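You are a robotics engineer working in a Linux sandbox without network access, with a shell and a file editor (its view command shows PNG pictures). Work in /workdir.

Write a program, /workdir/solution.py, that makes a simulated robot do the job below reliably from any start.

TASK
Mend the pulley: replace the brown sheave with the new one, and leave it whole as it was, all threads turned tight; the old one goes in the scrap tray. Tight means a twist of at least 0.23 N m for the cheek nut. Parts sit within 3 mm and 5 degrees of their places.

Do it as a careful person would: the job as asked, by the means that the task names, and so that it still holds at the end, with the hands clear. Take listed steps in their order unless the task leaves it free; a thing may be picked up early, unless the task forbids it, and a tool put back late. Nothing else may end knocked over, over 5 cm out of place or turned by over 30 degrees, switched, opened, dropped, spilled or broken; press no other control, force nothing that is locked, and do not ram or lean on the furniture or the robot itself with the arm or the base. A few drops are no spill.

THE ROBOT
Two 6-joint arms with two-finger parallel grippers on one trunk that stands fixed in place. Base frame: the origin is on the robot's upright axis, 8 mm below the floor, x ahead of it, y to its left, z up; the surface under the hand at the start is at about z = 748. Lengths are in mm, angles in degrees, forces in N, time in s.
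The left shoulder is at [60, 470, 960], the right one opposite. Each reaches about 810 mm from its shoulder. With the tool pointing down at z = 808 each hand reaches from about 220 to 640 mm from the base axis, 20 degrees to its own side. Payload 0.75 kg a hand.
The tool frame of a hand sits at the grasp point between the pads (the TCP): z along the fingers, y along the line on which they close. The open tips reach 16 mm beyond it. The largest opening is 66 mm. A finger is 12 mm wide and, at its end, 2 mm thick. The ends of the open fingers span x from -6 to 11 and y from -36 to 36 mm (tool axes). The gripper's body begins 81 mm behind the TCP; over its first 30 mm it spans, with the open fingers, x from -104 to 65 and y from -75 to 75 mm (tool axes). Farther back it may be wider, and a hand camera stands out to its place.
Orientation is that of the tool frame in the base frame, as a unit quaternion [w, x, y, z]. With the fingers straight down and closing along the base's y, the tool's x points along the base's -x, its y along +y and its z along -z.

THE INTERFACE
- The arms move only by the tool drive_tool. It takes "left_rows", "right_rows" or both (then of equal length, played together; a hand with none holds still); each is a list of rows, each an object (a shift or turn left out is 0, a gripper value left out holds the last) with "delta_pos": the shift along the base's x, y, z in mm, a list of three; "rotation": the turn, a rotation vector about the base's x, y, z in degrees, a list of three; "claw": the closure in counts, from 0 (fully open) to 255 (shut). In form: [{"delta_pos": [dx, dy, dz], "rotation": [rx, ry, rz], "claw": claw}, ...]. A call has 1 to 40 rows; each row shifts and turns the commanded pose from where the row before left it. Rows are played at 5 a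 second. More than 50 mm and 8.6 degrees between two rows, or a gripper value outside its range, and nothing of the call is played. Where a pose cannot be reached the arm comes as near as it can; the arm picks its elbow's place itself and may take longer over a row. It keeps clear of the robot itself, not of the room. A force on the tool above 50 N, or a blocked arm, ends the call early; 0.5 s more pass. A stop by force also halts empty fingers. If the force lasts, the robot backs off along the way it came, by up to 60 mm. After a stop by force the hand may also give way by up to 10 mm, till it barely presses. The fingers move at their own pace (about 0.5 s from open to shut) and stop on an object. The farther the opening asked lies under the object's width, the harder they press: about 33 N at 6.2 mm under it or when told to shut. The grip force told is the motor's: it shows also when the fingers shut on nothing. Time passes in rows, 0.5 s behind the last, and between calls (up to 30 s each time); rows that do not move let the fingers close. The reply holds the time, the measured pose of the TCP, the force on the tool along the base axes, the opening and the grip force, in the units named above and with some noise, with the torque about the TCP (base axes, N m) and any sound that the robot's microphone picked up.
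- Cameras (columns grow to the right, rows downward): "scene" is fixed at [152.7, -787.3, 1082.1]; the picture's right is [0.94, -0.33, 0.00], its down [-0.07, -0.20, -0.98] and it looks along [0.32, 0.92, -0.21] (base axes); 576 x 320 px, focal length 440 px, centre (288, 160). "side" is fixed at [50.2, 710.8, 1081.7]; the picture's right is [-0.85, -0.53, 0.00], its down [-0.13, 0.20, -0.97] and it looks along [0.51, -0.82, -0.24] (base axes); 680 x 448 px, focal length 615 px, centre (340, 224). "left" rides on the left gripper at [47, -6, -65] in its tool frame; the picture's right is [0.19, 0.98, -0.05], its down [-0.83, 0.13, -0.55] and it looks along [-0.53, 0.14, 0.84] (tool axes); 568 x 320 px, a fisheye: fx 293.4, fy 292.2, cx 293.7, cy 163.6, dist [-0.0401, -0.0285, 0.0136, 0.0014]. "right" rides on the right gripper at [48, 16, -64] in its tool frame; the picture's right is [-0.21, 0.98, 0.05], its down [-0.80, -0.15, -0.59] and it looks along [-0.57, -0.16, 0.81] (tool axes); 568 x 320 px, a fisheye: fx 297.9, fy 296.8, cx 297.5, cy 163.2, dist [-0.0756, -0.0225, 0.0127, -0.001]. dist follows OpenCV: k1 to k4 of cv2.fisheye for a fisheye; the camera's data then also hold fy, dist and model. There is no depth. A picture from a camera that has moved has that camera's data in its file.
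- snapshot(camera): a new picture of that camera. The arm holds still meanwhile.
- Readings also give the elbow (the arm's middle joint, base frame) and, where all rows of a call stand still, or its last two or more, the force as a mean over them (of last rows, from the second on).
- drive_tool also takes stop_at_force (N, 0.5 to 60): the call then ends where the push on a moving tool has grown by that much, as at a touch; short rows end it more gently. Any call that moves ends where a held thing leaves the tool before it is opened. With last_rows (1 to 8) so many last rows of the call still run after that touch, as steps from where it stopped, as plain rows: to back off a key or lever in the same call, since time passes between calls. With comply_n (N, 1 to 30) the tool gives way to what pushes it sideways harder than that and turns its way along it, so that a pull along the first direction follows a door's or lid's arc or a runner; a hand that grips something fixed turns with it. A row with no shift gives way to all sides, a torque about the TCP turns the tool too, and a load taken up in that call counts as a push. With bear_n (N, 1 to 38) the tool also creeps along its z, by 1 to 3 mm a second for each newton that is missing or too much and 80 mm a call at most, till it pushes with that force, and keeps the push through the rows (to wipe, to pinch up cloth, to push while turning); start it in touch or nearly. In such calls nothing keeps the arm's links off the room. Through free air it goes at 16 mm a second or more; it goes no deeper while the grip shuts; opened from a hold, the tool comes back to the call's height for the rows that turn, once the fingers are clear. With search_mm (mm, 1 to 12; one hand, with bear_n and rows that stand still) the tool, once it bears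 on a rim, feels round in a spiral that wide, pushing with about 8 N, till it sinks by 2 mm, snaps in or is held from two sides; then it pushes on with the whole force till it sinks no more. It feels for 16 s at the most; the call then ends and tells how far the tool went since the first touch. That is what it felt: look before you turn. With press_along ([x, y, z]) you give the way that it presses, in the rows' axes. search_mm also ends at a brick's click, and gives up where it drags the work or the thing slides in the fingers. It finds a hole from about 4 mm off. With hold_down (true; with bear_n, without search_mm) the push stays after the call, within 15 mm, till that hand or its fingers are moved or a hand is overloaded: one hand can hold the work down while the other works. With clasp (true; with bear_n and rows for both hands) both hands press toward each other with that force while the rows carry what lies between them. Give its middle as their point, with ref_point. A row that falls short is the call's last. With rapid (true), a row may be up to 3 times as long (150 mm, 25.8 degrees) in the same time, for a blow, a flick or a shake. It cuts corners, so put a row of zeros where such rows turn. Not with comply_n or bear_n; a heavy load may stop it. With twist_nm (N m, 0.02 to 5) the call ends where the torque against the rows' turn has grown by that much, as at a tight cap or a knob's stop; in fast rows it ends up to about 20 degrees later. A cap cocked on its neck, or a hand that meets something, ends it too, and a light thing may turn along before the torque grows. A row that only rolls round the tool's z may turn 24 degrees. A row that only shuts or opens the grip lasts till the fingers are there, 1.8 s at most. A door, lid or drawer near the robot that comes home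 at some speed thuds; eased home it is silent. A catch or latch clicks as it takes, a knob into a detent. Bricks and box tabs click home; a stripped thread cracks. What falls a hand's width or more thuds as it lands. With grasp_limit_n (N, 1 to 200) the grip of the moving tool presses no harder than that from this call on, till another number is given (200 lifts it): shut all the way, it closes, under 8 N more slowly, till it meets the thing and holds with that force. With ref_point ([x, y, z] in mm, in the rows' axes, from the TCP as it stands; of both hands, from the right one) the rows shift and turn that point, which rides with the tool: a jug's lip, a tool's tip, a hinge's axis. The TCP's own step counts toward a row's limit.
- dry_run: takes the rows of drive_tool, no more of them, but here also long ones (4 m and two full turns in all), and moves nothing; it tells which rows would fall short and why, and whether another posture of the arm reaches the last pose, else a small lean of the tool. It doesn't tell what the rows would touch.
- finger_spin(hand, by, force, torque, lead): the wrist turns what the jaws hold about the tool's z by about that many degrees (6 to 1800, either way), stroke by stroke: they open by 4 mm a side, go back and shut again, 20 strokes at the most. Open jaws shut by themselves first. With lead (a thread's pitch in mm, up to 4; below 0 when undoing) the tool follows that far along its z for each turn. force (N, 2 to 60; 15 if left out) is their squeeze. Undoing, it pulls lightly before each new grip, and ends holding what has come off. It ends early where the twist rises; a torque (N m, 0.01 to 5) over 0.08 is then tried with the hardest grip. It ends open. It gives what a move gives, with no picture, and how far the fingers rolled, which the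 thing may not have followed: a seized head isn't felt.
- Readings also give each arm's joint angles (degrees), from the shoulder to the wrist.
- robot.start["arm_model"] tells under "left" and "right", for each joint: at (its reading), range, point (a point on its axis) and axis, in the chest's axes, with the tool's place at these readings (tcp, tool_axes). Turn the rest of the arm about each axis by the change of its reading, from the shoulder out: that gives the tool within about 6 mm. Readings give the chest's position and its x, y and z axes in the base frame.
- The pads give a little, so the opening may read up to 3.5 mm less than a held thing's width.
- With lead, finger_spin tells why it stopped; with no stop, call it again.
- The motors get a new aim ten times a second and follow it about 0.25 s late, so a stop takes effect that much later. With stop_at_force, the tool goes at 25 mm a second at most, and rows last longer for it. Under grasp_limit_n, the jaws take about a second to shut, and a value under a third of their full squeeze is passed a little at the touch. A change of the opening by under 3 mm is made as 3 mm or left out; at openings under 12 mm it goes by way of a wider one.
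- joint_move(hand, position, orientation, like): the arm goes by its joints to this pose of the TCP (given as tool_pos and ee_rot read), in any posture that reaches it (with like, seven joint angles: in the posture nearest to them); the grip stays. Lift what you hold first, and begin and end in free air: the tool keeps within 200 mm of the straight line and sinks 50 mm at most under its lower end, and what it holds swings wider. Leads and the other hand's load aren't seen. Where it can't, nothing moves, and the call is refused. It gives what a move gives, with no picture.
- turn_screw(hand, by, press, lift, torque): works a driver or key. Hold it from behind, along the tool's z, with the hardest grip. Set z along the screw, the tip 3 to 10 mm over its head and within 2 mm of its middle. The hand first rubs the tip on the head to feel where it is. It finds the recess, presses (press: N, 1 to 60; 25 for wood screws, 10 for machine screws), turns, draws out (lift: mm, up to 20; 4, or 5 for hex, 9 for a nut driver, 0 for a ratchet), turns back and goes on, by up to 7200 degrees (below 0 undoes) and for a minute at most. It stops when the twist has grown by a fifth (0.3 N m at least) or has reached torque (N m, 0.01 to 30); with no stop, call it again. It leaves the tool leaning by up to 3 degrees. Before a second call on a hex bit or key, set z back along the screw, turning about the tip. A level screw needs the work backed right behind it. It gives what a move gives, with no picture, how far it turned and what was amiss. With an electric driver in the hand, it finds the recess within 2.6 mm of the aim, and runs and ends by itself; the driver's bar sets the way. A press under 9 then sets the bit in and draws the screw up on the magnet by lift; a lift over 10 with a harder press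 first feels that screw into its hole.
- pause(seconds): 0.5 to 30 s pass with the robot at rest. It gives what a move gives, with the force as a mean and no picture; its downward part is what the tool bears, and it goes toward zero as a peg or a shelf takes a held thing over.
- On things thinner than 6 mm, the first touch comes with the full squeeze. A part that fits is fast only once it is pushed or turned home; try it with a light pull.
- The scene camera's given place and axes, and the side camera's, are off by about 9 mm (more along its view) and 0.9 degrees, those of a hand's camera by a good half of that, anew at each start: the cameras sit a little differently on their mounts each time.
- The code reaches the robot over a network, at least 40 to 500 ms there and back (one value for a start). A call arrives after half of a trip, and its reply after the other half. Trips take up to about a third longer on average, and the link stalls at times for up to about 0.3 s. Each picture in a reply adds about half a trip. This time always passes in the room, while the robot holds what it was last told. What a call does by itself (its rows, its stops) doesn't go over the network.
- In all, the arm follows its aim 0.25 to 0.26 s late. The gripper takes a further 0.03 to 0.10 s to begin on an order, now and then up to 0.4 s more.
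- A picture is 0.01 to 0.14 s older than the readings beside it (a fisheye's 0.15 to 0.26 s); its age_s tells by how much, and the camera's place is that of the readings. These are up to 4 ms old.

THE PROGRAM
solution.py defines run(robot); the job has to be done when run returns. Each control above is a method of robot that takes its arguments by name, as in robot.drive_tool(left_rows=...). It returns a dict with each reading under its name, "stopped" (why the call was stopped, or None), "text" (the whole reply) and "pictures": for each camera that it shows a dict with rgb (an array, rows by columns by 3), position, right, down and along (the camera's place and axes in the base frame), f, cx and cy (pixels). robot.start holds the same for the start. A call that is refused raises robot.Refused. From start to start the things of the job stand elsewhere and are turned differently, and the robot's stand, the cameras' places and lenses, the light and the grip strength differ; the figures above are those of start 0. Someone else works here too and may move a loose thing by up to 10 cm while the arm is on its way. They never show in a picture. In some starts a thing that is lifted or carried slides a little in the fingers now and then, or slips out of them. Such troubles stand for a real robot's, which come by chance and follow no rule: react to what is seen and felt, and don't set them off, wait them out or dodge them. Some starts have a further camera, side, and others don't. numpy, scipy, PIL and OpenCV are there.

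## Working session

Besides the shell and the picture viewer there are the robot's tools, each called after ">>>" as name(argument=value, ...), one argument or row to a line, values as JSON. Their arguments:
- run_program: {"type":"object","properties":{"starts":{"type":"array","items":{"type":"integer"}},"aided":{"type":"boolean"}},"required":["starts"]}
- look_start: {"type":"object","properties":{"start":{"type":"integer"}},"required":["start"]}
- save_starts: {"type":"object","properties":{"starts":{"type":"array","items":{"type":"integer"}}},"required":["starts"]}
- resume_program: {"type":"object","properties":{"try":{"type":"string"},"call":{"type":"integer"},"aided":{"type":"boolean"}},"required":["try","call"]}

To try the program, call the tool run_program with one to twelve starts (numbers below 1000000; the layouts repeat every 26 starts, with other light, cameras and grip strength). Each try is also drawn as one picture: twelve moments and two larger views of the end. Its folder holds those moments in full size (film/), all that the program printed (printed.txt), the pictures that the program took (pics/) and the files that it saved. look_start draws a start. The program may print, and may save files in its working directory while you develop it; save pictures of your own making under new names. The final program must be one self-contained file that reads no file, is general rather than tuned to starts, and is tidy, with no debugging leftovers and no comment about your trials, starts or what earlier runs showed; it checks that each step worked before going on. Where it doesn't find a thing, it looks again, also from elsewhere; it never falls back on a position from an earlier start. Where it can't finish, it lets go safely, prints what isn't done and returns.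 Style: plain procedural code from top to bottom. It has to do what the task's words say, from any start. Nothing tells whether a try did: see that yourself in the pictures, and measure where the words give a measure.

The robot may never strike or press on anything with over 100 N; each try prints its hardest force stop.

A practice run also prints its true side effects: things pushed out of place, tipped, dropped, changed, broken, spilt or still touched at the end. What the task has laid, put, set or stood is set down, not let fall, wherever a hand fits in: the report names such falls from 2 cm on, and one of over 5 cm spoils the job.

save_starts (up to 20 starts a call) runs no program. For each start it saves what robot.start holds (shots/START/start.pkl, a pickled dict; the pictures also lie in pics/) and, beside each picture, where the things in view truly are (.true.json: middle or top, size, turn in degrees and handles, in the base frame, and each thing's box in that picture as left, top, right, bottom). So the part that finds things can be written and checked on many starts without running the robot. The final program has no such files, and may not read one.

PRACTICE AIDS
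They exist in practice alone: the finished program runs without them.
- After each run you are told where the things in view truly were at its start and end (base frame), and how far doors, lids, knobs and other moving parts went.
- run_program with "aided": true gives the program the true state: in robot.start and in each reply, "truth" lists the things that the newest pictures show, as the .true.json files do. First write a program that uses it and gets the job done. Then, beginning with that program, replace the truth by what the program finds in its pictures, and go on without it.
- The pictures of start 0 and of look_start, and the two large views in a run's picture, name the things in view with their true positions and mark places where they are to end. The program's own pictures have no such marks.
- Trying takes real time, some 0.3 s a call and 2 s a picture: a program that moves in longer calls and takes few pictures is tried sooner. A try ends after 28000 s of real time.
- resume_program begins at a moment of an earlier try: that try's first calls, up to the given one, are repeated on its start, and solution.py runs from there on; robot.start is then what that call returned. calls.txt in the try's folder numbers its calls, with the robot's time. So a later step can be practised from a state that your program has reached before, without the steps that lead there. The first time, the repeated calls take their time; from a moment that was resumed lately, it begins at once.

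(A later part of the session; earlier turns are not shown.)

```bash
cd /workdir && cp -r src dev/src_bak8 && cat runs/027_start222/out.txt | cut -c1-220 | head -150
```

```text
[6] guess 0.9 [441.75 94.53 828.16]
[9] view left 0 (0.87 [436. 103. 822.])
[11] view left 1 (0.9 [437. 106. 817.])
[13] view left 2 (0.94 [443. 101. 820.])
[15] view left 3 (0.84 [449. 106. 823.])
[17] view left 4 (0.9 [446. 101. 825.])
[19] view left 5 (0.8 [442. 110. 825.])
[21] view left 6 (0.86 [438. 112. 821.])
[23] view left 7 (0.91 [449. 110. 823.])
[25] view left 8 (0.91 [442. 112. 823.])
[28] view right 0 None
[30] view right 1 (0.64 [441. 117. 806.])
[32] view right 2 (0.78 [445. 110. 809.])
[34] view right 3 (0.69 [448. 107. 809.])
[36] view right 4 (0.81 [447. 106. 807.])
[38] view right 5 None
[40] view right 6 None
[42] view right 7 (0.7 [449. 108. 811.])
[44] view right 8 None
[44] calibrated 14 0.86 [456.44 125.33 818.87] -91.36 [-1.4 0.2 -0.4 -1.9 1. 0.2 -3.3 2.4 5.4 -0.6 -0.2 -0.5] [-1. -0.8 -0.4 2.5 -1.4 -1.9 -6.2 -1.6 11. 0.9 1.4 0.4]
[58] hunt new sheave 0.85 [491.75 279.12 764.45]
[61] part new sheave left 12 0.81 1.0 [-0.7 0. 1.7] [-0. -0.] 0.86 -0.08 9.26
[63] part new sheave left 6 0.78 1.0 [-0.6 0.8 -0.4] [0. 0.] 0.8 -0.63 8.87
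[63] spot lower sheave [324.44 65.33 741.87] 13.39 0.0
[63] spot upper cheek [422.44 419.33 741.87] 15.29 15.0
[63] spot upper sheave [386.44 303.33 741.87] 7.91 0.0
[63] spot divider [330.44 191.33 741.87] 9.52 0.0
[63] spot nut by the eye [324.44 125.33 741.87] 4.48 0.0
[63] spot nut over the sheaves [288.44 245.33 741.87] 8.33 0.0
[63] ===== undo 175.4
[63] truth pulley frame (((444.0 78.0 795.0) -94.0 0))
[63] truth lifting eye (((439.0 1.0 789.0) -94.0 1))
[65] pulley left 0.92 0.94 [-0.05 0.12 -0.38] 0.05
[67] nut nut by the eye -50 (0.87 0.53 58.42)
[67] truth cheek nut (((446.0 110.0 823.0) 115.0 0) ((441.0 30.0 822.0) -94.0 0))
[74] broke -0.06 16.3 120
[76] stroke 1.03 16.5 [-0.8 0.8 -1.6] [-1.4 -0. -1.5]
[78] stroke 1.53 16.7 [-0.4 -0.4 -1.8] [-0.4 0.2 -1.9]
[80] stroke 2.03 16.5 [-1. 0.5 -1.3] [-0.1 -0.3 -1.2]
[82] stroke 2.53 16.5 [ 0.5 -0. 0.4] [ 0.8 -0.4 0.3]
[84] stroke 3.03 16.5 [ 0.5 -0.7 -0.5] [-0.5 0.3 -0.5]
[86] stroke 3.53 16.5 [ 0.3 -0.8 -0.2] [ 0.2 0.2 -0.2]
[88] stroke 4.03 16.5 [0.2 0.7 0.1] [-0.3 -0.3 0. ]
[90] stroke 4.53 16.5 [-0.8 0.5 -0.7] [-0.9 -0.3 -0.6]
[92] stroke 5.03 16.5 [ 0.9 -0.2 3.4] [ 0.5 -0.7 3. ]
[94] stroke 5.53 16.7 [-0.4 -1.6 -1.2] [-0.3 -0.4 -1.2]
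[96] stroke 6.03 16.5 [ 0.7 1.5 -1.5] [-2.1 -1.4 -1.6]
[98] stroke 6.53 16.5 [ 0.2 -0.5 -0.4] [-0.8 -1. -1. ]
[100] stroke 7.03 16.5 [-0.6 -0.4 -0.5] [-1. -1.1 -0.5]
[102] stroke 7.53 16.5 [ 0.7 -0.3 -0.2] [-1.7 -1. -0.7]
[104] stroke 8.03 16.5 [-0.2 -0.1 2.2] [-1.4 -1. 1.2]
[106] stroke 8.53 16.5 [-0. -0.1 -0.8] [-1.2 -1.2 -1.3]
[108] stroke 9.03 16.5 [ 0.2 0.1 -0.1] [-1.6 -1.2 -0.9]
[110] stroke 9.53 16.5 [-0.1 -0.5 -1.6] [-1.4 -1. -0.9]
[112] stroke 10.03 16.3 [0.1 1. 0.3] [-1.6 -1.2 0.9]
[114] stroke 10.53 16.5 [-0.1 0.1 -0.3] [-1.2 -0.9 0.6]
[116] stroke 11.03 16.5 [-0.7 -0.5 0.7] [-1.2 -0.7 0.7]
[118] stroke 11.53 16.5 [ 0.5 -0.4 1.6] [-0.7 -1. 1.9]
[121] pulley left 0.89 0.94 [-0.26 -0.59 -0.22] 0.93
[123] nut nut by the eye -50 (0.9 10.22 11.91)
[123] truth cheek nut (((445.0 110.0 823.0) 116.0 0) ((441.0 30.0 831.0) 99.0 0))
[125] pulley left 0.89 0.95 [-0.12 0.24 -0.26] 0.03
[130] take nut by the eye left [ 0.4 -0.2 0.6] 16.3 lean 6.0 roll -1.7
[133] hold nut by the eye 0.92 0.66 [-1.27 -0.1 0.25] [0.05 0.31 0.09] 16.3
[141] sink [ 1.3 -2. 1.1] 3.0
[141] put nut by the eye bench 1.06 1.06 0.5 364.0
[144] part nut by the eye left 15 0.92 1.0 [ 0.5 -0.8 -1.1] [-0. -0.] 0.92 0.54 -0.08
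[144] ===== undo 369.3
[144] truth pulley frame (((444.0 77.0 795.0) -93.0 0))
[144] truth lifting eye (((439.0 1.0 789.0) -95.0 1))
[146] pulley left 0.95 0.95 [ 0.22 0.03 -0.3 ] 0.03
[148] nut nut over the sheaves -50 (0.92 1.33 28.95)
[148] truth cheek nut (((445.0 110.0 823.0) 116.0 0) ((316.0 112.0 740.0) 96.0 0))
[152] broke -0.08 16.1 240
[154] stroke 2.33 16.5 [-0.7 -1. -2.6] [-0.2 1. -2.4]
[156] stroke 3.33 16.5 [-0.3 -0.1 -1.4] [-0.2 0.8 -1.5]
[158] stroke 4.33 16.5 [-0.4 -0.1 -1.9] [-0.2 1.1 -1.6]
[160] stroke 5.33 16.5 [ 0.8 -0.7 -0.3] [-0.2 0.1 -0.3]
[162] stroke 6.33 16.5 [-0.3 0.3 -0.4] [ 0. 1.3 -0.9]
[164] stroke 7.33 16.5 [-0.1 0.3 -1.3] [ 0. 1. -1.1]
[166] stroke 8.33 16.5 [ 0.2 1. -0.4] [-0.1 0.4 -0.5]
[168] stroke 9.33 16.5 [-0.2 -0.1 -1.2] [-0.6 0.9 -1. ]
[170] stroke 10.33 16.5 [-0.4 -1.2 0.1] [-0.5 1.2 -0.3]
[172] stroke 11.33 16.5 [-0.6 1. -1. ] [ 0.1 0.2 -0.8]
[175] pulley left 0.95 0.95 [-0.37 1.21 -0.32] 0.15
[177] nut nut over the sheaves -50 (0.9 9.75 18.26)
[177] truth cheek nut (((446.0 111.0 831.0) 46.0 0) ((316.0 112.0 740.0) 96.0 0))
[179] pulley left 0.94 0.93 [-0.09 -0.32 -0.32] 0.02
[184] take nut over the sheaves left [ 0.1 0.1 -0.1] 16.3 lean 0.0 roll -1.2
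[187] hold nut over the sheaves 0.91 0.64 [-0.03 -0.09 0.34] [ 0.11 -0.23 0.12] 16.3
[195] sink [ 2.1 -2.7 0.8] 3.0
[195] put nut over the sheaves bench 0.79 0.79 0.76 496.8
[198] part nut over the sheaves left 15 0.94 1.0 [ 0.7 -0.4 -0.9] [-0. -0.] 0.94 0.39 -0.1
[198] ===== off cheek 502.5
[198] truth pulley frame (((444.0 78.0 795.0) -93.0 0))
[198] truth lifting eye (((439.0 2.0 789.0) -95.0 1))
[200] pulley left 0.95 0.94 [ 0.54 0.25 -0.39] -0.04
[210] take upper cheek left [-0.7 -0.3 0. ] 15.6 lean 0.0 roll -46.2
[213] hold upper cheek 0.73 0.53 [-0.51 0.09 -0.68] [ 1.03 -0.87 -0.2 ] 15.6
[218] sink [ 1.2 -1. 8.4] 3.0
[218] put upper cheek bench 8.31 8.31 0.39 535.5
[221] part upper cheek left 15 0.9 1.0 [ 0.6 -1. -1. ] [-0. 0.] 0.96 2.03 7.33
[223] pulley left 0.81 0.53 [-0.79 -0.2 -0.04] 0.41
[223] brown -0.01
[223] ===== off upper 544.3
[223] truth pulley frame (((444.0 79.0 795.0) -93.0 0))
[223] truth lifting eye (((439.0 2.0 789.0) -95.0 1))
[225] pulley left 0.79 0.55 [-0.31 0.55 -0.02] 0.23
[232] take upper sheave left [-0.3 -0.4 -0.5] 54.3 lean 0.0 roll -3.6
[235] hold upper sheave 0.71 0.79 [0.7 0.11 0.02] [ 0.37 -1.73 0.01] 54.3
[243] sink [ 1.8 -0.6 8.8] 3.0
[243] put upper sheave bench 8.81 8.81 0.2 573.8
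[246] part upper sheave left 15 0.78 1.0 [0.8 0.1 0.1] [0. 0.] 0.77 0.83 8.89
[246] ===== off divider 578.7
[246] truth pulley frame (((444.0 79.0 795.0) -93.0 0))
[246] truth lifting eye (((439.0 2.0 789.0) -95.0 1))
[248] pulley left 0.82 0.57 [ 1.17 -0.32 -0.19] -1.61
[254] take divider left [0.1 0.4 0.2] 54.5 lean 0.0 roll -5.5
[257] hold divider 0.73 0.86 [ 0.98 0.47 -0.69] [-0.13 -0.33 -0. ] 54.5
[265] sink [ 1. -1.3 -0.5] 3.0
[265] put divider bench -0.56 -0.56 0.49 608.4
[268] part divider left 15 0.87 1.0 [-0.8 0.1 0.4] [ 0. -0.] 0.88 -0.01 -0.13
[270] pulley left 0.85 0.59 [-0.07 -0.02 -0.09] 0.15
[270] brown 0.35
[270] ===== scrap 617.4
[270] truth pulley frame (((444.0 79.0 795.0) -93.0 0))
[270] truth lifting eye (((439.0 2.0 789.0) -95.0 1))
[270] spot lower sheave [322.44 61.33 741.87] 13.41 0.0
[272] pulley left 0.81 0.58 [-0.09 0.04 -0.13] 0.2
[281] take lower sheave left [ 1. -0.3 -0.2] 54.3 lean 0.0 roll -5.2
[284] hold lower sheave 0.85 0.82 [-0.35 0.08 0.67] [ 0.36 -0.97 0. ] 54.3
[292] sink [ 0.7 -1.1 1. ] 3.0
[292] put lower sheave bench 1.0 1.0 0.4 650.6
[295] part lower sheave left 15 0.7 1.0 [ 0.8 -0.8 -1.2] [-0. 0.] 0.81 0.06 -0.21
[298] tray (0.63 [ 522. -184. 766.] 145.27)
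[300] part lower sheave right 25 0.58 0.53 [-16.1 2.2 9.2] [ 0. -0.] 0.47 10.29 8.96
[303] part lower sheave right 10 0.42 0.55 [ 5.1 -1.7 -3.5] [-0.04 -0.04] 0.42 0.0 5.44
[305] tray (0.65 [ 523. -185. 766.] 145.18)
[307] part lower sheave right 25 0.58 0.53 [-0.8 -6.5 -0.1] [-0. 0.] 0.64 1.05 8.86
[310] part lower sheave right 10 0.43 0.51 [ 1.1 -1.1 2.7] [ 0.31 -0.09] 0.43 0.0 11.53
[312] tray (0.61 [ 523. -184. 766.] 145.33)
[314] part lower sheave right 25 0.57 0.54 [-1. 5.8 0. ] [ 0. -0.] 0.6 1.11 8.87
[317] part lower sheave right 10 0.51 0.47 [ 4.6 -4.7 -0.5] [0.08 0.04] 0.51 0.0 8.38
[319] tray (0.62 [ 523. -184. 766.] 145.0)
[321] part lower sheave right 25 0.52 0.51 [-0.2 1. -0.1] [ 0. -0.] 0.56 1.19 8.78
[324] part lower sheave right 10 0.5 0.57 [-1.6 -1. 5.4] [0.26 0.01] 0.5 0.0 14.16
[326] tray (0.61 [ 522. -185. 766.] 145.02)
[328] part lower sheave right 25 0.55 0.54 [-0.6 0.3 0.2] [-0. -0.] 0.58 1.27 8.98
[331] part lower sheave right 10 0.48 0.54 [-1.6 -1.9 5.7] [0.25 0.07] 0.48 0.0 14.71
[333] tray (0.61 [ 522. -184. 766.] 145.16)
```

```bash
cd /workdir && cat src/a_arm.py src/b_see.py
```

```text
"""Mend the pulley: take it apart, swap the brown sheave for the new one, build it up again."""
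import cv2
import numpy as np
from scipy.ndimage import gaussian_filter1d
from scipy.spatial.transform import Rotation

RAD = np.pi / 180
UP = np.array([0.0, 0.0, 1.0])
JOINTS = [0, 1, 3, 4, 5, 6]
PLAY = np.array([0.1, 1.0, 0.42, 0.08, 0.2, 0.06])    # how far a joint trails its aim, degrees
GIVE = np.array([0.3, 0.39, 0.23, 0.4, 0.4, 1.0])     # degrees for each N m
FINE = np.array([0.03, 0.04, 0.05, 0.08, 0.08, 0.3])  # joint errors that are left alone

REACH = 570.0  # from shoulder to wrist; farther out the elbow is too straight to work well
RANGE = 640.0  # from the shoulder's upright to the farthest thing that a leaning hand can take
BENCH = 748.0  # rough height of the bench, until it is measured
SPAN = 80.0    # from the sheaves' post to the eye's post
THREAD = 9.0   # how far a nut rises before it is free
PITCH = 1.5
TIGHT = 0.23   # N m that a nut must have taken
AJAR, LIGHT, SHUT = 24.5, 14.5, 0.0  # jaw openings round a nut: clear of it, a light grip, the hardest grip

# A finger in the tool frame, y counted from half the opening: slices (z, x range, y range) and sharp edges.
FINGER = [(16, (-1.3, 8.5), (0, 2)), (-12, (-11.5, 14.1), (2, 14.2)), (-35, (-20, 19), (4, 26)), (-62, (-30, 25), (4, 50))]
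FINGER_EDGES = [((-1.3, -0.1, 16), (8.5, -0.1, 16), 5, (0, 0, 1)), ((-1.3, -0.1, 16), (-11.5, 2.75, -12), 8, (-1, 0, 0)),
                ((-11.5, 2.75, -12), (-19.9, 5.1, -35), 5, (-1, 0, 0)), ((8.5, 2.0, 16), (14.1, 14.2, -12), 9, (1, 0, 0))]
# Distance, swing about the upright, tilt and jaw opening of the views that calibrate an arm.
CALIBRATION_VIEWS = [(160, 0, (0, 0), 30), (85, 10, (0, 14), 66), (80, 80, (0, 0), 66), (85, 155, (10, 0), 40),
                     (150, 100, (15, -10), 40), (80, 0, (14, -14), 20), (140, -70, (10, 12), 20),
                     (80, -150, (0, 0), 50), (70, -70, (0, 0), 50)]
BRIGHT = (0.0, 1.0, 0.0)
YELLOW = (0.4, 0.6, -1.0)
RED = (1.0, -1.0, 0.0)
BROWN = (1.0, 0.0, -1.0)
STEEL = (-1.0, 0.0, 1.0)

W = {}      # what is known about the robot and the work
ARMS = {}


def turn(vector):
    """Rotation matrix of a rotation vector in degrees."""
    return cv2.Rodrigues(np.asarray(vector, float) * RAD)[0]


def turn_of(matrix):
    """Rotation vector, in degrees, of a rotation matrix."""
    return Rotation.from_matrix(matrix).as_rotvec(degrees=True)


def length(vector):
    return np.linalg.norm(vector, axis=-1)


def unit(vector):
    vector = np.asarray(vector, float)
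    return vector / (length(vector)[..., None] + 1e-12)


def bearing(vector):
    return np.arctan2(vector[1], vector[0]) / RAD


def heading(angle):
    return np.array([np.cos(angle * RAD), np.sin(angle * RAD), 0.0])


def wrap(angle, period=360):
    return (angle + period / 2) % period - period / 2


# ---------------------------------------------------------------- the arms

def forward(hand, q):
    """Tool position, tool axes and Jacobian (per degree) at joint angles q."""
    arm = ARMS[hand]
    rot, shift, axes, points = np.eye(3), np.zeros(3), [], []
    for axis, point, angle in zip(arm["axis"], arm["point"], q - arm["at"]):
        axes.append(rot @ axis)
        points.append(rot @ point + shift)
        rot = rot @ turn(axis * angle)
        shift = points[-1] - rot @ point
    pos = rot @ arm["tcp"] + shift
    axes = np.array(axes)
    return pos, rot @ arm["tool"], np.vstack([np.cross(axes, pos - points).T * RAD, axes.T])


def inverse(hand, pos, rot, q):
    """Joint angles near q that give this tool pose."""
    q = np.array(q, float)
    for _ in range(60):
        p, r, jac = forward(hand, q)
        miss = np.r_[pos - p, turn_of(rot @ r.T)]
        if abs(miss).max() < 0.005:
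            break
        step = np.linalg.solve(jac.T @ jac + 1e-4 * np.eye(6), jac.T @ miss)
        q += step * min(1, 15 / (abs(step).max() + 1e-9))
    return q


def sag(hand, q, press=0.0):
    """How far the aim of each joint must lie from its angle to bear the arm's weight and to press down."""
    return forward(hand, q)[2][2] * ([0, 0.13, 0.06, 0, 0.1, 0] - press * GIVE / RAD / 1000)


def take_readings(reply):
    W["reply"] = reply
    for hand, arm in ARMS.items():
        q = np.array(reply[hand + "_joint angles"], float)[JOINTS]
        pos, rot, jac = forward(hand, q)
        jac = jac[:3]
        q = q + jac.T @ np.linalg.solve(jac @ jac.T + np.eye(3), reply[hand + "_tool_pos"] - pos)
        arm["q"] = q
        arm["force"] = np.array(reply.get(hand + "_mean force", reply[hand + "_wrist_force"]), float)
        arm["torque"] = np.array(reply[hand + "_torque"], float)
        arm["opening"] = float(reply[hand + "_opening"])


def joint_torques(hand):
    """The motors' torques that lie behind the force reading."""
    arm = ARMS[hand]
    _, rot, jac = forward(hand, arm["q"])
    moment = np.cross(-0.2 * rot[:, 2], arm["force"]) + arm["torque"]
    return jac[:3].T @ arm["force"] / RAD / 1000 + jac[3:].T @ moment


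def felt_aim(hand):
    """The joint angles that the motors aim at, worked out from their torques."""
    arm = ARMS[hand]
    return arm["q"] + sag(hand, arm["q"]) - GIVE * joint_torques(hand)


def reset_aim(hand):
    ARMS[hand].update(aim=felt_aim(hand), bias=np.zeros(6), way=np.zeros(6))


def set_up(robot):
    W.clear()
    W["robot"] = robot
    chest = np.array(robot.start["chest position"], float)
    axes = Rotation.from_matrix(np.array(robot.start["chest axes"]).T).as_matrix()
    for hand, model in robot.start["arm_model"].items():
        ARMS[hand] = {
            "at": np.array(model["at"])[JOINTS], "range": np.array(model["range"])[JOINTS],
            "point": np.array(model["point"])[JOINTS] @ axes.T + chest,
            "axis": unit(np.array(model["axis"])[JOINTS]) @ axes.T,
            "tcp": axes @ model["tcp"] + chest,
            "tool": axes @ Rotation.from_matrix(np.array(model["tool_axes"]).T).as_matrix(),
            "zero": np.zeros(6), "skew": np.zeros(6), "play": PLAY.copy()}
    take_readings(robot.start)
    for hand in ARMS:
        reset_aim(hand)


def joints(hand):
    """True joint angles: the readings plus the calibrated zero errors."""
    return ARMS[hand]["q"] + ARMS[hand]["zero"]


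def tool(hand):
    return forward(hand, joints(hand))[:2]


def claw_for(opening):
    return float(np.clip(255 * (1 - opening / 66), 0, 255))


def play(hand, steps, learn=0.0, press=0.0, **options):
    """Drive through steps: true joint angles, jaw openings, or None for a rest.

    Each joint is led by its friction and by what it takes to press down with so many newtons.
    In free air, a share of what the joints miss is learnt for the next move.
    """
    arm = ARMS[hand]
    before = last = q = arm["q"]
    pos, rot, _ = forward(hand, arm["aim"])
    way, rows = np.zeros(6), []
    for step in steps:
        if np.ndim(step) == 0:
            rows.append({"delta_pos": [0, 0, 0]} if step is None else {"claw": claw_for(step)})
            continue
        q = step - arm["zero"]
        moving = abs(q - last) > FINE
        way = np.where(moving, np.sign(q - last), way)
        last = np.where(moving, q, last)
        arm["aim"] = q + sag(hand, q, press) + arm["bias"] + way * arm["play"]
        p, r, _ = forward(hand, arm["aim"])
        shift, twist = p - pos, turn_of(r @ rot.T)
        parts = int(max(length(shift) / 48, length(twist) / (25.5 if options.get("rapid") else 8.5))) + 1
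        rows += [{"delta_pos": (shift / parts).tolist(), "rotation": (twist / parts).tolist()}] * parts
        pos, rot = p, r
    for first in range(0, len(rows), 40):
        reply = W["robot"].drive_tool(**{hand + "_rows": rows[first:first + 40]}, **options)
        take_readings(reply)
        if reply["stopped"] or any("out of reach" in key for key in reply):
            take_readings(W["robot"].pause(seconds=0.5))
            reset_aim(hand)
            return reply["stopped"] or "out of reach"
    miss = learn * np.clip(q - arm["q"], -0.7, 0.7) * ((way != 0) | (abs(arm["q"] - before) > FINE))
    share = np.where(way * arm["way"] < 0, 0.4, 0.1)
    wider = np.clip(arm["play"] + share * way * miss, 0.5 * PLAY, 1.6 * PLAY) - arm["play"]
    arm["play"] += wider
    drift = learn * np.clip(felt_aim(hand) - arm["aim"], -2, 2) / 2
    arm["aim"] = arm["aim"] + drift
    arm["bias"] = np.clip(arm["bias"] + drift + miss - way * wider, -1.2, 1.2)
    arm["way"] = np.where(way != 0, way, arm["way"])
    return None


def posture(hand, pos, rot):
    """Elbow-up joint angles for a tool pose."""
    arm = ARMS[hand]
    base = arm["point"][0]
    sense = arm["axis"][0][2]
    q = np.array([arm["at"][0], 25, 75, 0, 70, 0.0])
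    q[0] += sense * wrap(bearing(pos - base) - bearing(arm["point"][4] - base))
    _, r, jac = forward(hand, q)
    q[5] = turn_of(rot @ r.T) @ jac[3:, 5]
    q = inverse(hand, pos, rot, q)
    q[5] = wrap(q[5])
    return q


def line(hand, start, pos, rot, step=30):
    """Joint angles along a straight line of the TCP from the joint angles start to a pose."""
    end = posture(hand, pos, rot)
    origin = forward(hand, start)[0]
    probe = [forward(hand, start + (end - start) * t)[1] for t in np.linspace(0, 1, 5)]
    swing = 4 * max(length(turn_of(b @ a.T)) for a, b in zip(probe, probe[1:]))
    count = int(max(length(pos - origin) / step, swing / 7.5)) + 1
    path = []
    for t in np.arange(1, count + 1) / count:
        q = start + (end - start) * t
        path.append(inverse(hand, origin + (pos - origin) * t, forward(hand, q)[1], q))
    return path


def move(hand, pos, rot, within=8.0, step=35, opening=None):
    """Go straight to a true tool pose in free air and correct until the TCP is that near."""
    jaws = [] if opening is None or abs(opening - ARMS[hand]["opening"]) < 3 else [opening]
    for attempt in range(6):
        stopped = play(hand, jaws + line(hand, joints(hand), pos, rot, step) + [None], learn=0.5)
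        jaws = []
        p, r = tool(hand)
        near = length((p - pos) * [1, 1, 0.5]) < within * (1 + attempt / 5)
        if stopped or (near and length(turn_of(r @ rot.T)) < 1 + within / 2):
            break
    return stopped


def stretch(hand, pos, rot):
    """How far the wrist lies from the shoulder in a tool pose."""
    return length(pos - 200 * rot[:, 2] - ARMS[hand]["point"][1])


def outward(hand, point):
    return bearing(point - ARMS[hand]["point"][0])


def range_of(hand, points):
    return length((points - ARMS[hand]["point"][0])[..., :2])


def nearest_hand(*points):
    return min(ARMS, key=lambda hand: range_of(hand, np.array(points)).max())


def other_hand(hand):
    return "left" if hand == "right" else "right"


def travel(hand, pos, rot, height, opening=None):
    """Go to a tool pose by a way that keeps the TCP at least that high."""
    here, axes = tool(hand)
    corners = [(np.r_[pos[:2], max(pos[2], height)], rot)]
    if here[2] < height - 5:
        corners.insert(0, (np.r_[here[:2], height], axes))
    if pos[2] < height - 1:
        corners.append((pos, rot))
    steps, q = [], joints(hand)
    for k, corner in enumerate(corners):
        steps += line(hand, q, *corner, step=35 if length((corner[0] - forward(hand, q)[0])[:2]) > 5 else 20)
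        q = steps[-1]
        if opening is not None and k == 0 and abs(opening - ARMS[hand]["opening"]) > 3:
            steps.append(opening)
    return play(hand, steps + [None], learn=0.5)


def grip_axes(yaw, lean=0.0):
    """Tool axes with the fingers leaning toward the bearing yaw and closing across it."""
    return turn([0, 0, yaw]) @ turn([0, 180 - lean, 0])
# ---------------------------------------------------------------- the hand cameras

def make_view(hand, picture):
    """A hand camera's picture together with the joint readings at which it was taken."""
    arm = ARMS[hand]
    axes = Rotation.from_matrix(np.array([picture[k] for k in ("right", "down", "along")]).T).as_matrix()
    if "bracket" not in arm:
        pos, rot, _ = forward(hand, arm["q"])
        arm["bracket"] = rot.T @ (picture["position"] - pos), rot.T @ axes
    rot = axes @ arm["bracket"][1].T
    q = inverse(hand, picture["position"] - rot @ arm["bracket"][0], rot, arm["q"])
    image = cv2.GaussianBlur(np.asarray(picture["rgb"], np.float32), (0, 0), 0.7)
    view = dict(picture, hand=hand, q=q, image=image, opening=arm["opening"])
    mask_fingers(view)
    return view


def look(hand):
    return make_view(hand, W["robot"].snapshot(camera=hand)["pictures"][hand])


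def mount(hand):
    """Calibrated place and axes of the camera in the tool frame."""
    arm = ARMS[hand]
    return arm["bracket"][0] + arm["skew"][:3], turn(arm["skew"][3:]) @ arm["bracket"][1]


def tool_in(view):
    return forward(view["hand"], view["q"] + ARMS[view["hand"]]["zero"])[:2]


def camera(view):
    pos, rot = tool_in(view)
    place, axes = mount(view["hand"])
    return pos + rot @ place, rot @ axes


def project(view, points, eye):
    """Pixels of points, seen by the fisheye with the place and axes eye."""
    x, y, z = np.moveaxis((points - eye[0]) @ eye[1], -1, 0)
    radius = np.hypot(x, y) + 1e-9
    angle = np.minimum(np.arctan2(radius, z), 1.4)
    scale = angle * np.polyval([*view["dist"][::-1], 1], angle ** 2) / radius
    return np.stack([view["cx"] + view["f"] * scale * x, view["cy"] + view["fy"] * scale * y], -1)


def sample(image, pixels):
    flat = np.asarray(pixels, np.float32).reshape(-1, pixels.shape[-2], 2)
    values = cv2.remap(image, flat, None, cv2.INTER_LINEAR, borderMode=cv2.BORDER_REPLICATE)
    return values.reshape(pixels.shape[:-1] + image.shape[2:])


def cover(view, pixels):
    """Mark the hull of these pixels as hidden."""
    hull = cv2.convexHull(np.round(pixels).astype(np.int32))
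    cv2.fillConvexPoly(view["open"], hull, 0)
    cv2.polylines(view["open"], [hull], True, 0, 6)


def behind(view, *solids):
    """A copy of a view without what these solids, each given by its corners, hide."""
    view = dict(view, open=view["open"].copy())
    eye = camera(view)
    for corners in solids:
        corners = corners[unit(corners - eye[0]) @ eye[1][:, 2] > 0.3]
        if len(corners):
            cover(view, project(view, corners, eye))
    return view


def mask_fingers(view):
    rows, columns = np.indices(view["image"].shape[:2])
    view["open"] = (np.hypot(columns - view["cx"], rows - view["cy"]) < 0.93 * view["f"]).astype(np.float32)
    cv2.rectangle(view["open"], (0, 0), view["open"].shape[::-1], 0, 6)
    for side in (-1, 1):
        slices = np.array([[[x, side * (view["opening"] / 2 + y), z] for x in xs for y in ys]
                           for z, xs, ys in FINGER])
        for a, b in zip(slices, slices[1:]):
            cover(view, project(view, np.linspace(a, b, 5).reshape(-1, 3), mount(view["hand"])))


# ---------------------------------------------------------------- outlines and their fit

def polygon(corners, z, step=2.5, drop=0.0):
    """Edge points of an anticlockwise polygon: place, tangent, outward normal, depth of the wall."""
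    edges = []
    for a, b in zip(corners, np.roll(corners, -1, 0)):
        count = max(round(length(b - a) / step), 1)
        dx, dy = unit(b - a)
        edges += [[*(a + (b - a) * (k + 0.5) / count), z, dx, dy, 0, dy, -dx, 0, drop] for k in range(count)]
    return np.array(edges)


def ring(radius, count, first=0.0):
    return radius * np.array([heading(first + 360 * k / count) for k in range(count)])


def drum(top, radius, height):
    return top + np.vstack([ring(radius, 16), ring(radius, 16) - height * UP])


def circle(radius, z, count, x=0.0):
    return polygon(ring(radius / np.cos(np.pi / count), count)[:, :2] + [x, 0], z, step=100)


def cheek_outline(z):
    corners = np.vstack([ring(33, 20), ring(18, 20) + [SPAN, 0, 0]])[:, :2].astype(np.float32)
    return polygon(cv2.convexHull(corners)[:, 0].astype(float), z, 3, 1.5)


def finger_outline(opening):
    edges = []
    for side in (-1, 1):
        for a, b, count, out in FINGER_EDGES:
            a, b = (np.array([a, b]) + [0, opening / 2, 0]) * [1, side, 1]
            edges += [[*p, *unit(b - a), *out, 0] for p in np.linspace(a, b, count + 2)[1:-1]]
    return np.array(edges)


def tint_of(colours, tint):
    return np.log(colours + 16) @ np.float32(tint)


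def edge_lines(view, eye, outline, pos, rot):
    """Pixels of an outline, with the directions along it and outward across it."""
    points = outline[:, :3] + 0.1 * np.array([0 * outline[:, :3], outline[:, 3:6], outline[:, 6:9]])
    pixels, ahead, out = project(view, pos + points @ rot.T, eye)
    along = unit(ahead - pixels)
    across = along[:, ::-1] * [-1, 1]
    return pixels, along, across * np.sign(np.sum(across * (out - pixels), 1))[:, None]


def find_edges(view, eye, outline, pos, rot, reach, tint=None):
    """Look across each edge point of an outline for the picture's edge, up to reach pixels away.

    With a tint, only edges count where the inside has more of it, except in glare. Pure white counts as unseen.
    """
    facing = np.sum(outline[:, 6:9] * unit((eye[0] - pos) @ rot - outline[:, :3]), 1)
    own = outline[:, :3] - np.outer(outline[:, 9] * (facing > 0), UP)
    pixels, along, across = edge_lines(view, eye, np.c_[own, outline[:, 3:]], pos, rot)
    steps = np.arange(-reach - 3, reach + 3.1, 0.25)
    grid = pixels[:, None] + across[:, None] * steps[:, None]
    profile = sum(sample(view["image"], grid + k * along[:, None]) for k in (-1, 0, 1)) / 3
    slope = 4 * gaussian_filter1d(profile, 2, axis=1, order=1)[:, 11:-11]
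    strength = length(slope) / np.sqrt(3)
    if tint is not None:
        shade = tint_of(profile, tint)
        glare = np.minimum(profile[:, :-22, 1], profile[:, 22:, 1]) > 215
        strength = np.where(glare, strength, -(slope @ np.float32(tint)) * (shade[:, :-22] - shade[:, 22:] > 0.1))
    left, middle, right = strength[:, :-2], strength[:, 1:-1], strength[:, 2:]
    steps = steps[12:-12]
    peaks = (middle > left) & (middle >= right) & (middle > 1.5) & (left > 0) & (right > 0)
    best = np.argmax(peaks * np.sqrt(abs(middle)) * np.exp(-(steps / reach) ** 2 / 2), 1)
    pick = np.arange(len(best)), best
    offset = steps[best] + (left[pick] - right[pick]) / (left + right - 2 * middle - 1e-6)[pick] / 8
    seen = (sample(view["open"], pixels) > 0.5) & (profile.min((1, 2)) < 246)
    good = peaks[pick] & seen
    return {"own": own[good], "pixels": (pixels + across * offset[:, None])[good], "across": across[good],
            "noise": np.where((facing > 0.05) & (outline[:, 9] > 0), 1.2, 0.4)[good], "seen": int(seen.sum())}


def edge_misses(view, eye, edges, pos, rot):
    pixels = project(view, pos + edges["own"] @ rot.T, eye)
    return np.sum((pixels - edges["pixels"]) * edges["across"], 1) / edges["noise"]


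def solve(misses, start, slack, width, rounds=3):
    """Robust least squares for parameters that lie within about slack of zero."""
    x, slack = np.array(start, float), np.asarray(slack, float)
    for _ in range(rounds):
        now = misses(x)
        jac = np.array([(misses(x + 1e-3 * e) - now) / 1e-3 for e in np.eye(len(x))])
        weighted = jac / (1 + (now / width) ** 2) ** 2 / 4
        x -= np.linalg.solve(weighted @ jac.T + np.diag(slack ** -2), weighted @ now + x / slack ** 2)
    return x


def fit(views, outline, pos, rot, slack, tint=None, reach=8):
    """Fit an outline to the views; slack tells how freely it shifts and turns in its own axes.

    Returns its pose, the share of its points in view, the share of those that lie on an edge, and a score.
    """
    eyes = [camera(view) for view in views]
    x = np.zeros(6)

    def pose(x):
        return pos + rot @ x[:3], rot @ turn(x[3:])

    def misses(x):
        place, axes = pose(x)
        return np.concatenate([edge_misses(*each, place, axes) for each in zip(views, eyes, found)])

    for width in np.geomspace(reach, 2, 6):
        found = [find_edges(v, eye, outline, *pose(x), round(width), tint) for v, eye in zip(views, eyes)]
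        x = solve(misses, x, slack, 1.5 * width)
    seen = sum(edges["seen"] for edges in found)
    match = np.sum(abs(misses(x)) < 2) / (seen + 3)
    seen /= len(outline) * len(views)
    return {"pos": pose(x)[0], "rot": pose(x)[1], "match": match, "seen": seen, "score": match * seen ** 0.5}


def plan_view(view, centre, radius, cell):
    """The picture as seen from above on the level plane through centre: places, colours, visibility."""
    steps = np.arange(-radius, radius + cell / 2, cell)
    places = centre + np.stack(np.meshgrid(steps, steps, [0]), -1)[:, :, 0]
    eye = camera(view)
    pixels = project(view, places, eye)
    return places, sample(view["image"], pixels), sample(view["open"], pixels) * (unit(eye[0] - places)[..., 2] > 0.5)


def candidates(views, outline, centre, radius, yaws, tint=None, count=5):
    """The level poses near centre, and at its height, where an outline matches the views best."""
    extent = length(outline[:, :2]).max()
    cell = float(np.clip(extent / 25, 0.6, 2.0))
    half = int(extent / cell) + 2
    field, seen = 0, 0
    for view in views:
        places, colours, visible = plan_view(view, centre, radius + extent, cell)
        shade = np.log(colours + 16) if tint is None else tint_of(colours, tint)
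        shade = cv2.GaussianBlur(shade, (0, 0), 0.8)
        slope = np.gradient(shade, axis=1) + 1j * np.gradient(shade, axis=0)
        if tint is None:
            slope = np.sum(slope ** 2, -1)
        field = field + visible * slope / (abs(slope) + (0.003 if tint is None else 0.05))
        seen = seen + visible
    scores = []
    for yaw in yaws:
        points, normals = outline[:, :3] @ turn([0, 0, -yaw]), outline[:, 6:9] @ turn([0, 0, -yaw])
        normals = normals[:, 0] + 1j * normals[:, 1]
        kernel = np.zeros((2 * half + 1, 2 * half + 1), np.complex64)
        cells = np.round(points[:, 1::-1] / cell).astype(int) + half
        np.add.at(kernel, tuple(cells.T), normals ** 2 if tint is None else -normals)
        real, imaginary, weight = (cv2.filter2D(np.float32(a), -1, np.float32(k), borderType=cv2.BORDER_CONSTANT)
                                   for a, k in ((field.real, kernel.real), (field.imag, kernel.imag), (seen, abs(kernel))))
        scores.append((real + imaginary) / (weight + 0.3 * len(outline)))
    best, which = np.max(scores, 0), np.argmax(scores, 0)
    best[length(places - centre) > radius] = -1
    found = []
    for _ in range(count):
        spot = np.unravel_index(best.argmax(), best.shape)
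        if best[spot] > 0.1:
            found.append((places[spot], turn([0, 0, yaws[which[spot]]])))
        best[length(places - places[spot]) < extent / 5] = -1
    return found


def search(view, outline, centres, radius, yaws, slack, tint=None, count=3):
    """Fitted poses of an outline round each of these centres, the best first."""
    found = [fit([view], outline, pos, rot, slack, tint)
             for centre in centres for pos, rot in candidates([view], outline, centre, radius, yaws, tint, count)]
    return sorted(found, key=lambda guess: -guess["score"])


def mean_tint(view, points, tint):
    pixels = project(view, points, camera(view))
    seen = sample(view["open"], pixels) > 0.5
    return np.median(tint_of(sample(view["image"], pixels)[seen], tint)) if seen.any() else 0.0


# An outline has its origin in the part's top face; the pulley's is that of its upper cheek, on the sheaves' post.
CHEEK = cheek_outline(0)
LOWER_CHEEK = cheek_outline(-53)
RIB = polygon(np.array([[57.6, -8], [57.6, 8], [22.4, 8], [22.4, -8]]), 11, 2.5)
POSTS = np.vstack([circle(radius, z, count, x) for x in (0, SPAN) for radius, z, count in ((4.2, 12, 10), (8, -4, 14))])
HEXAGON = polygon(ring(9.8, 6)[:, :2], 0, 1.6)
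TRAY = polygon(np.array([[58.0, -48], [58, 48], [-58, 48], [-58, -48]]), 0, 4, 18)
# A part counts as seen from a match of "least" on. Feet are circles (x, radius) that cover it.
# The fingertips go deeper by depth than the grip point, at any yaw that is a multiple of the period.
KINDS = {
    "nut": {"outline": np.vstack([HEXAGON, circle(5.15, 0, 14)]), "yaws": range(0, 60, 10), "least": 0.72,
            "like": ("nut",), "feet": [(0, 10)], "height": 8,
            "grip": (0, 0, -4), "depth": 3.0, "width": 17, "open": 28, "period": 60},
    "cheek": {"outline": np.vstack([CHEEK, RIB, circle(5.5, 0, 14), circle(5.5, 0, 14, SPAN)]),
              "yaws": range(0, 360, 5), "least": 0.55, "like": (), "feet": [(0, 33), (40, 26), (80, 18)], "height": 4,
              "grip": (40, 0, 5.5), "depth": 4.3, "width": 16, "open": 32, "period": 180},
    "sheave": {"outline": np.vstack([circle(28, -2.3, 56), circle(11, 0, 20)]), "yaws": [0], "least": 0.52,
               "like": ("sheave", "divider", "cheek"), "feet": [(0, 28)], "height": 20,
               "grip": (0, 0, -10), "depth": 8.5, "width": 56, "open": 66, "period": 15},
    "divider": {"outline": np.vstack([circle(28, -2.5, 56), circle(9, 0, 18)]), "yaws": [0], "least": 0.62,
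                "like": ("sheave", "cheek"), "feet": [(0, 28)], "height": 8,
                "grip": (0, 0, -4), "depth": 2.1, "width": 56, "open": 66, "period": 15}}
# The lifting eye swivels round its post; its outline is the middle line of its round bar.
EYE = {"outline": circle(18.5, -28, 36, 44), "bar": 4.5, "grip": (44, 0, -28), "depth": 7.0, "open": 66, "period": 180}
# The jig, posts, studs and lifting eye as blocks: middle of the top, half sizes, corner radius, height.
FRAME = [((49.5, 0, -58), (107.5, 60), 0, 24), ((0, 0, -4), (0, 0), 8, 49), ((0, 0, 12), (0, 0), 5, 16),
         ((SPAN, 0, -4), (0, 0), 13, 49), ((SPAN, 0, 12), (0, 0), 5, 16), ((SPAN + 44, 0, -24), (0, 0), 23, 10)]
TRAY_BLOCKS = [((x, y, z), (60 - abs(x), 50 - abs(y)), 0, 30 + z)
               for x, y, z in ((58, 0, 0), (-58, 0, 0), (0, 48, 0), (0, -48, 0), (0, 0, -26))]
BOARD = 9.0  # thickness of the parts boards
```

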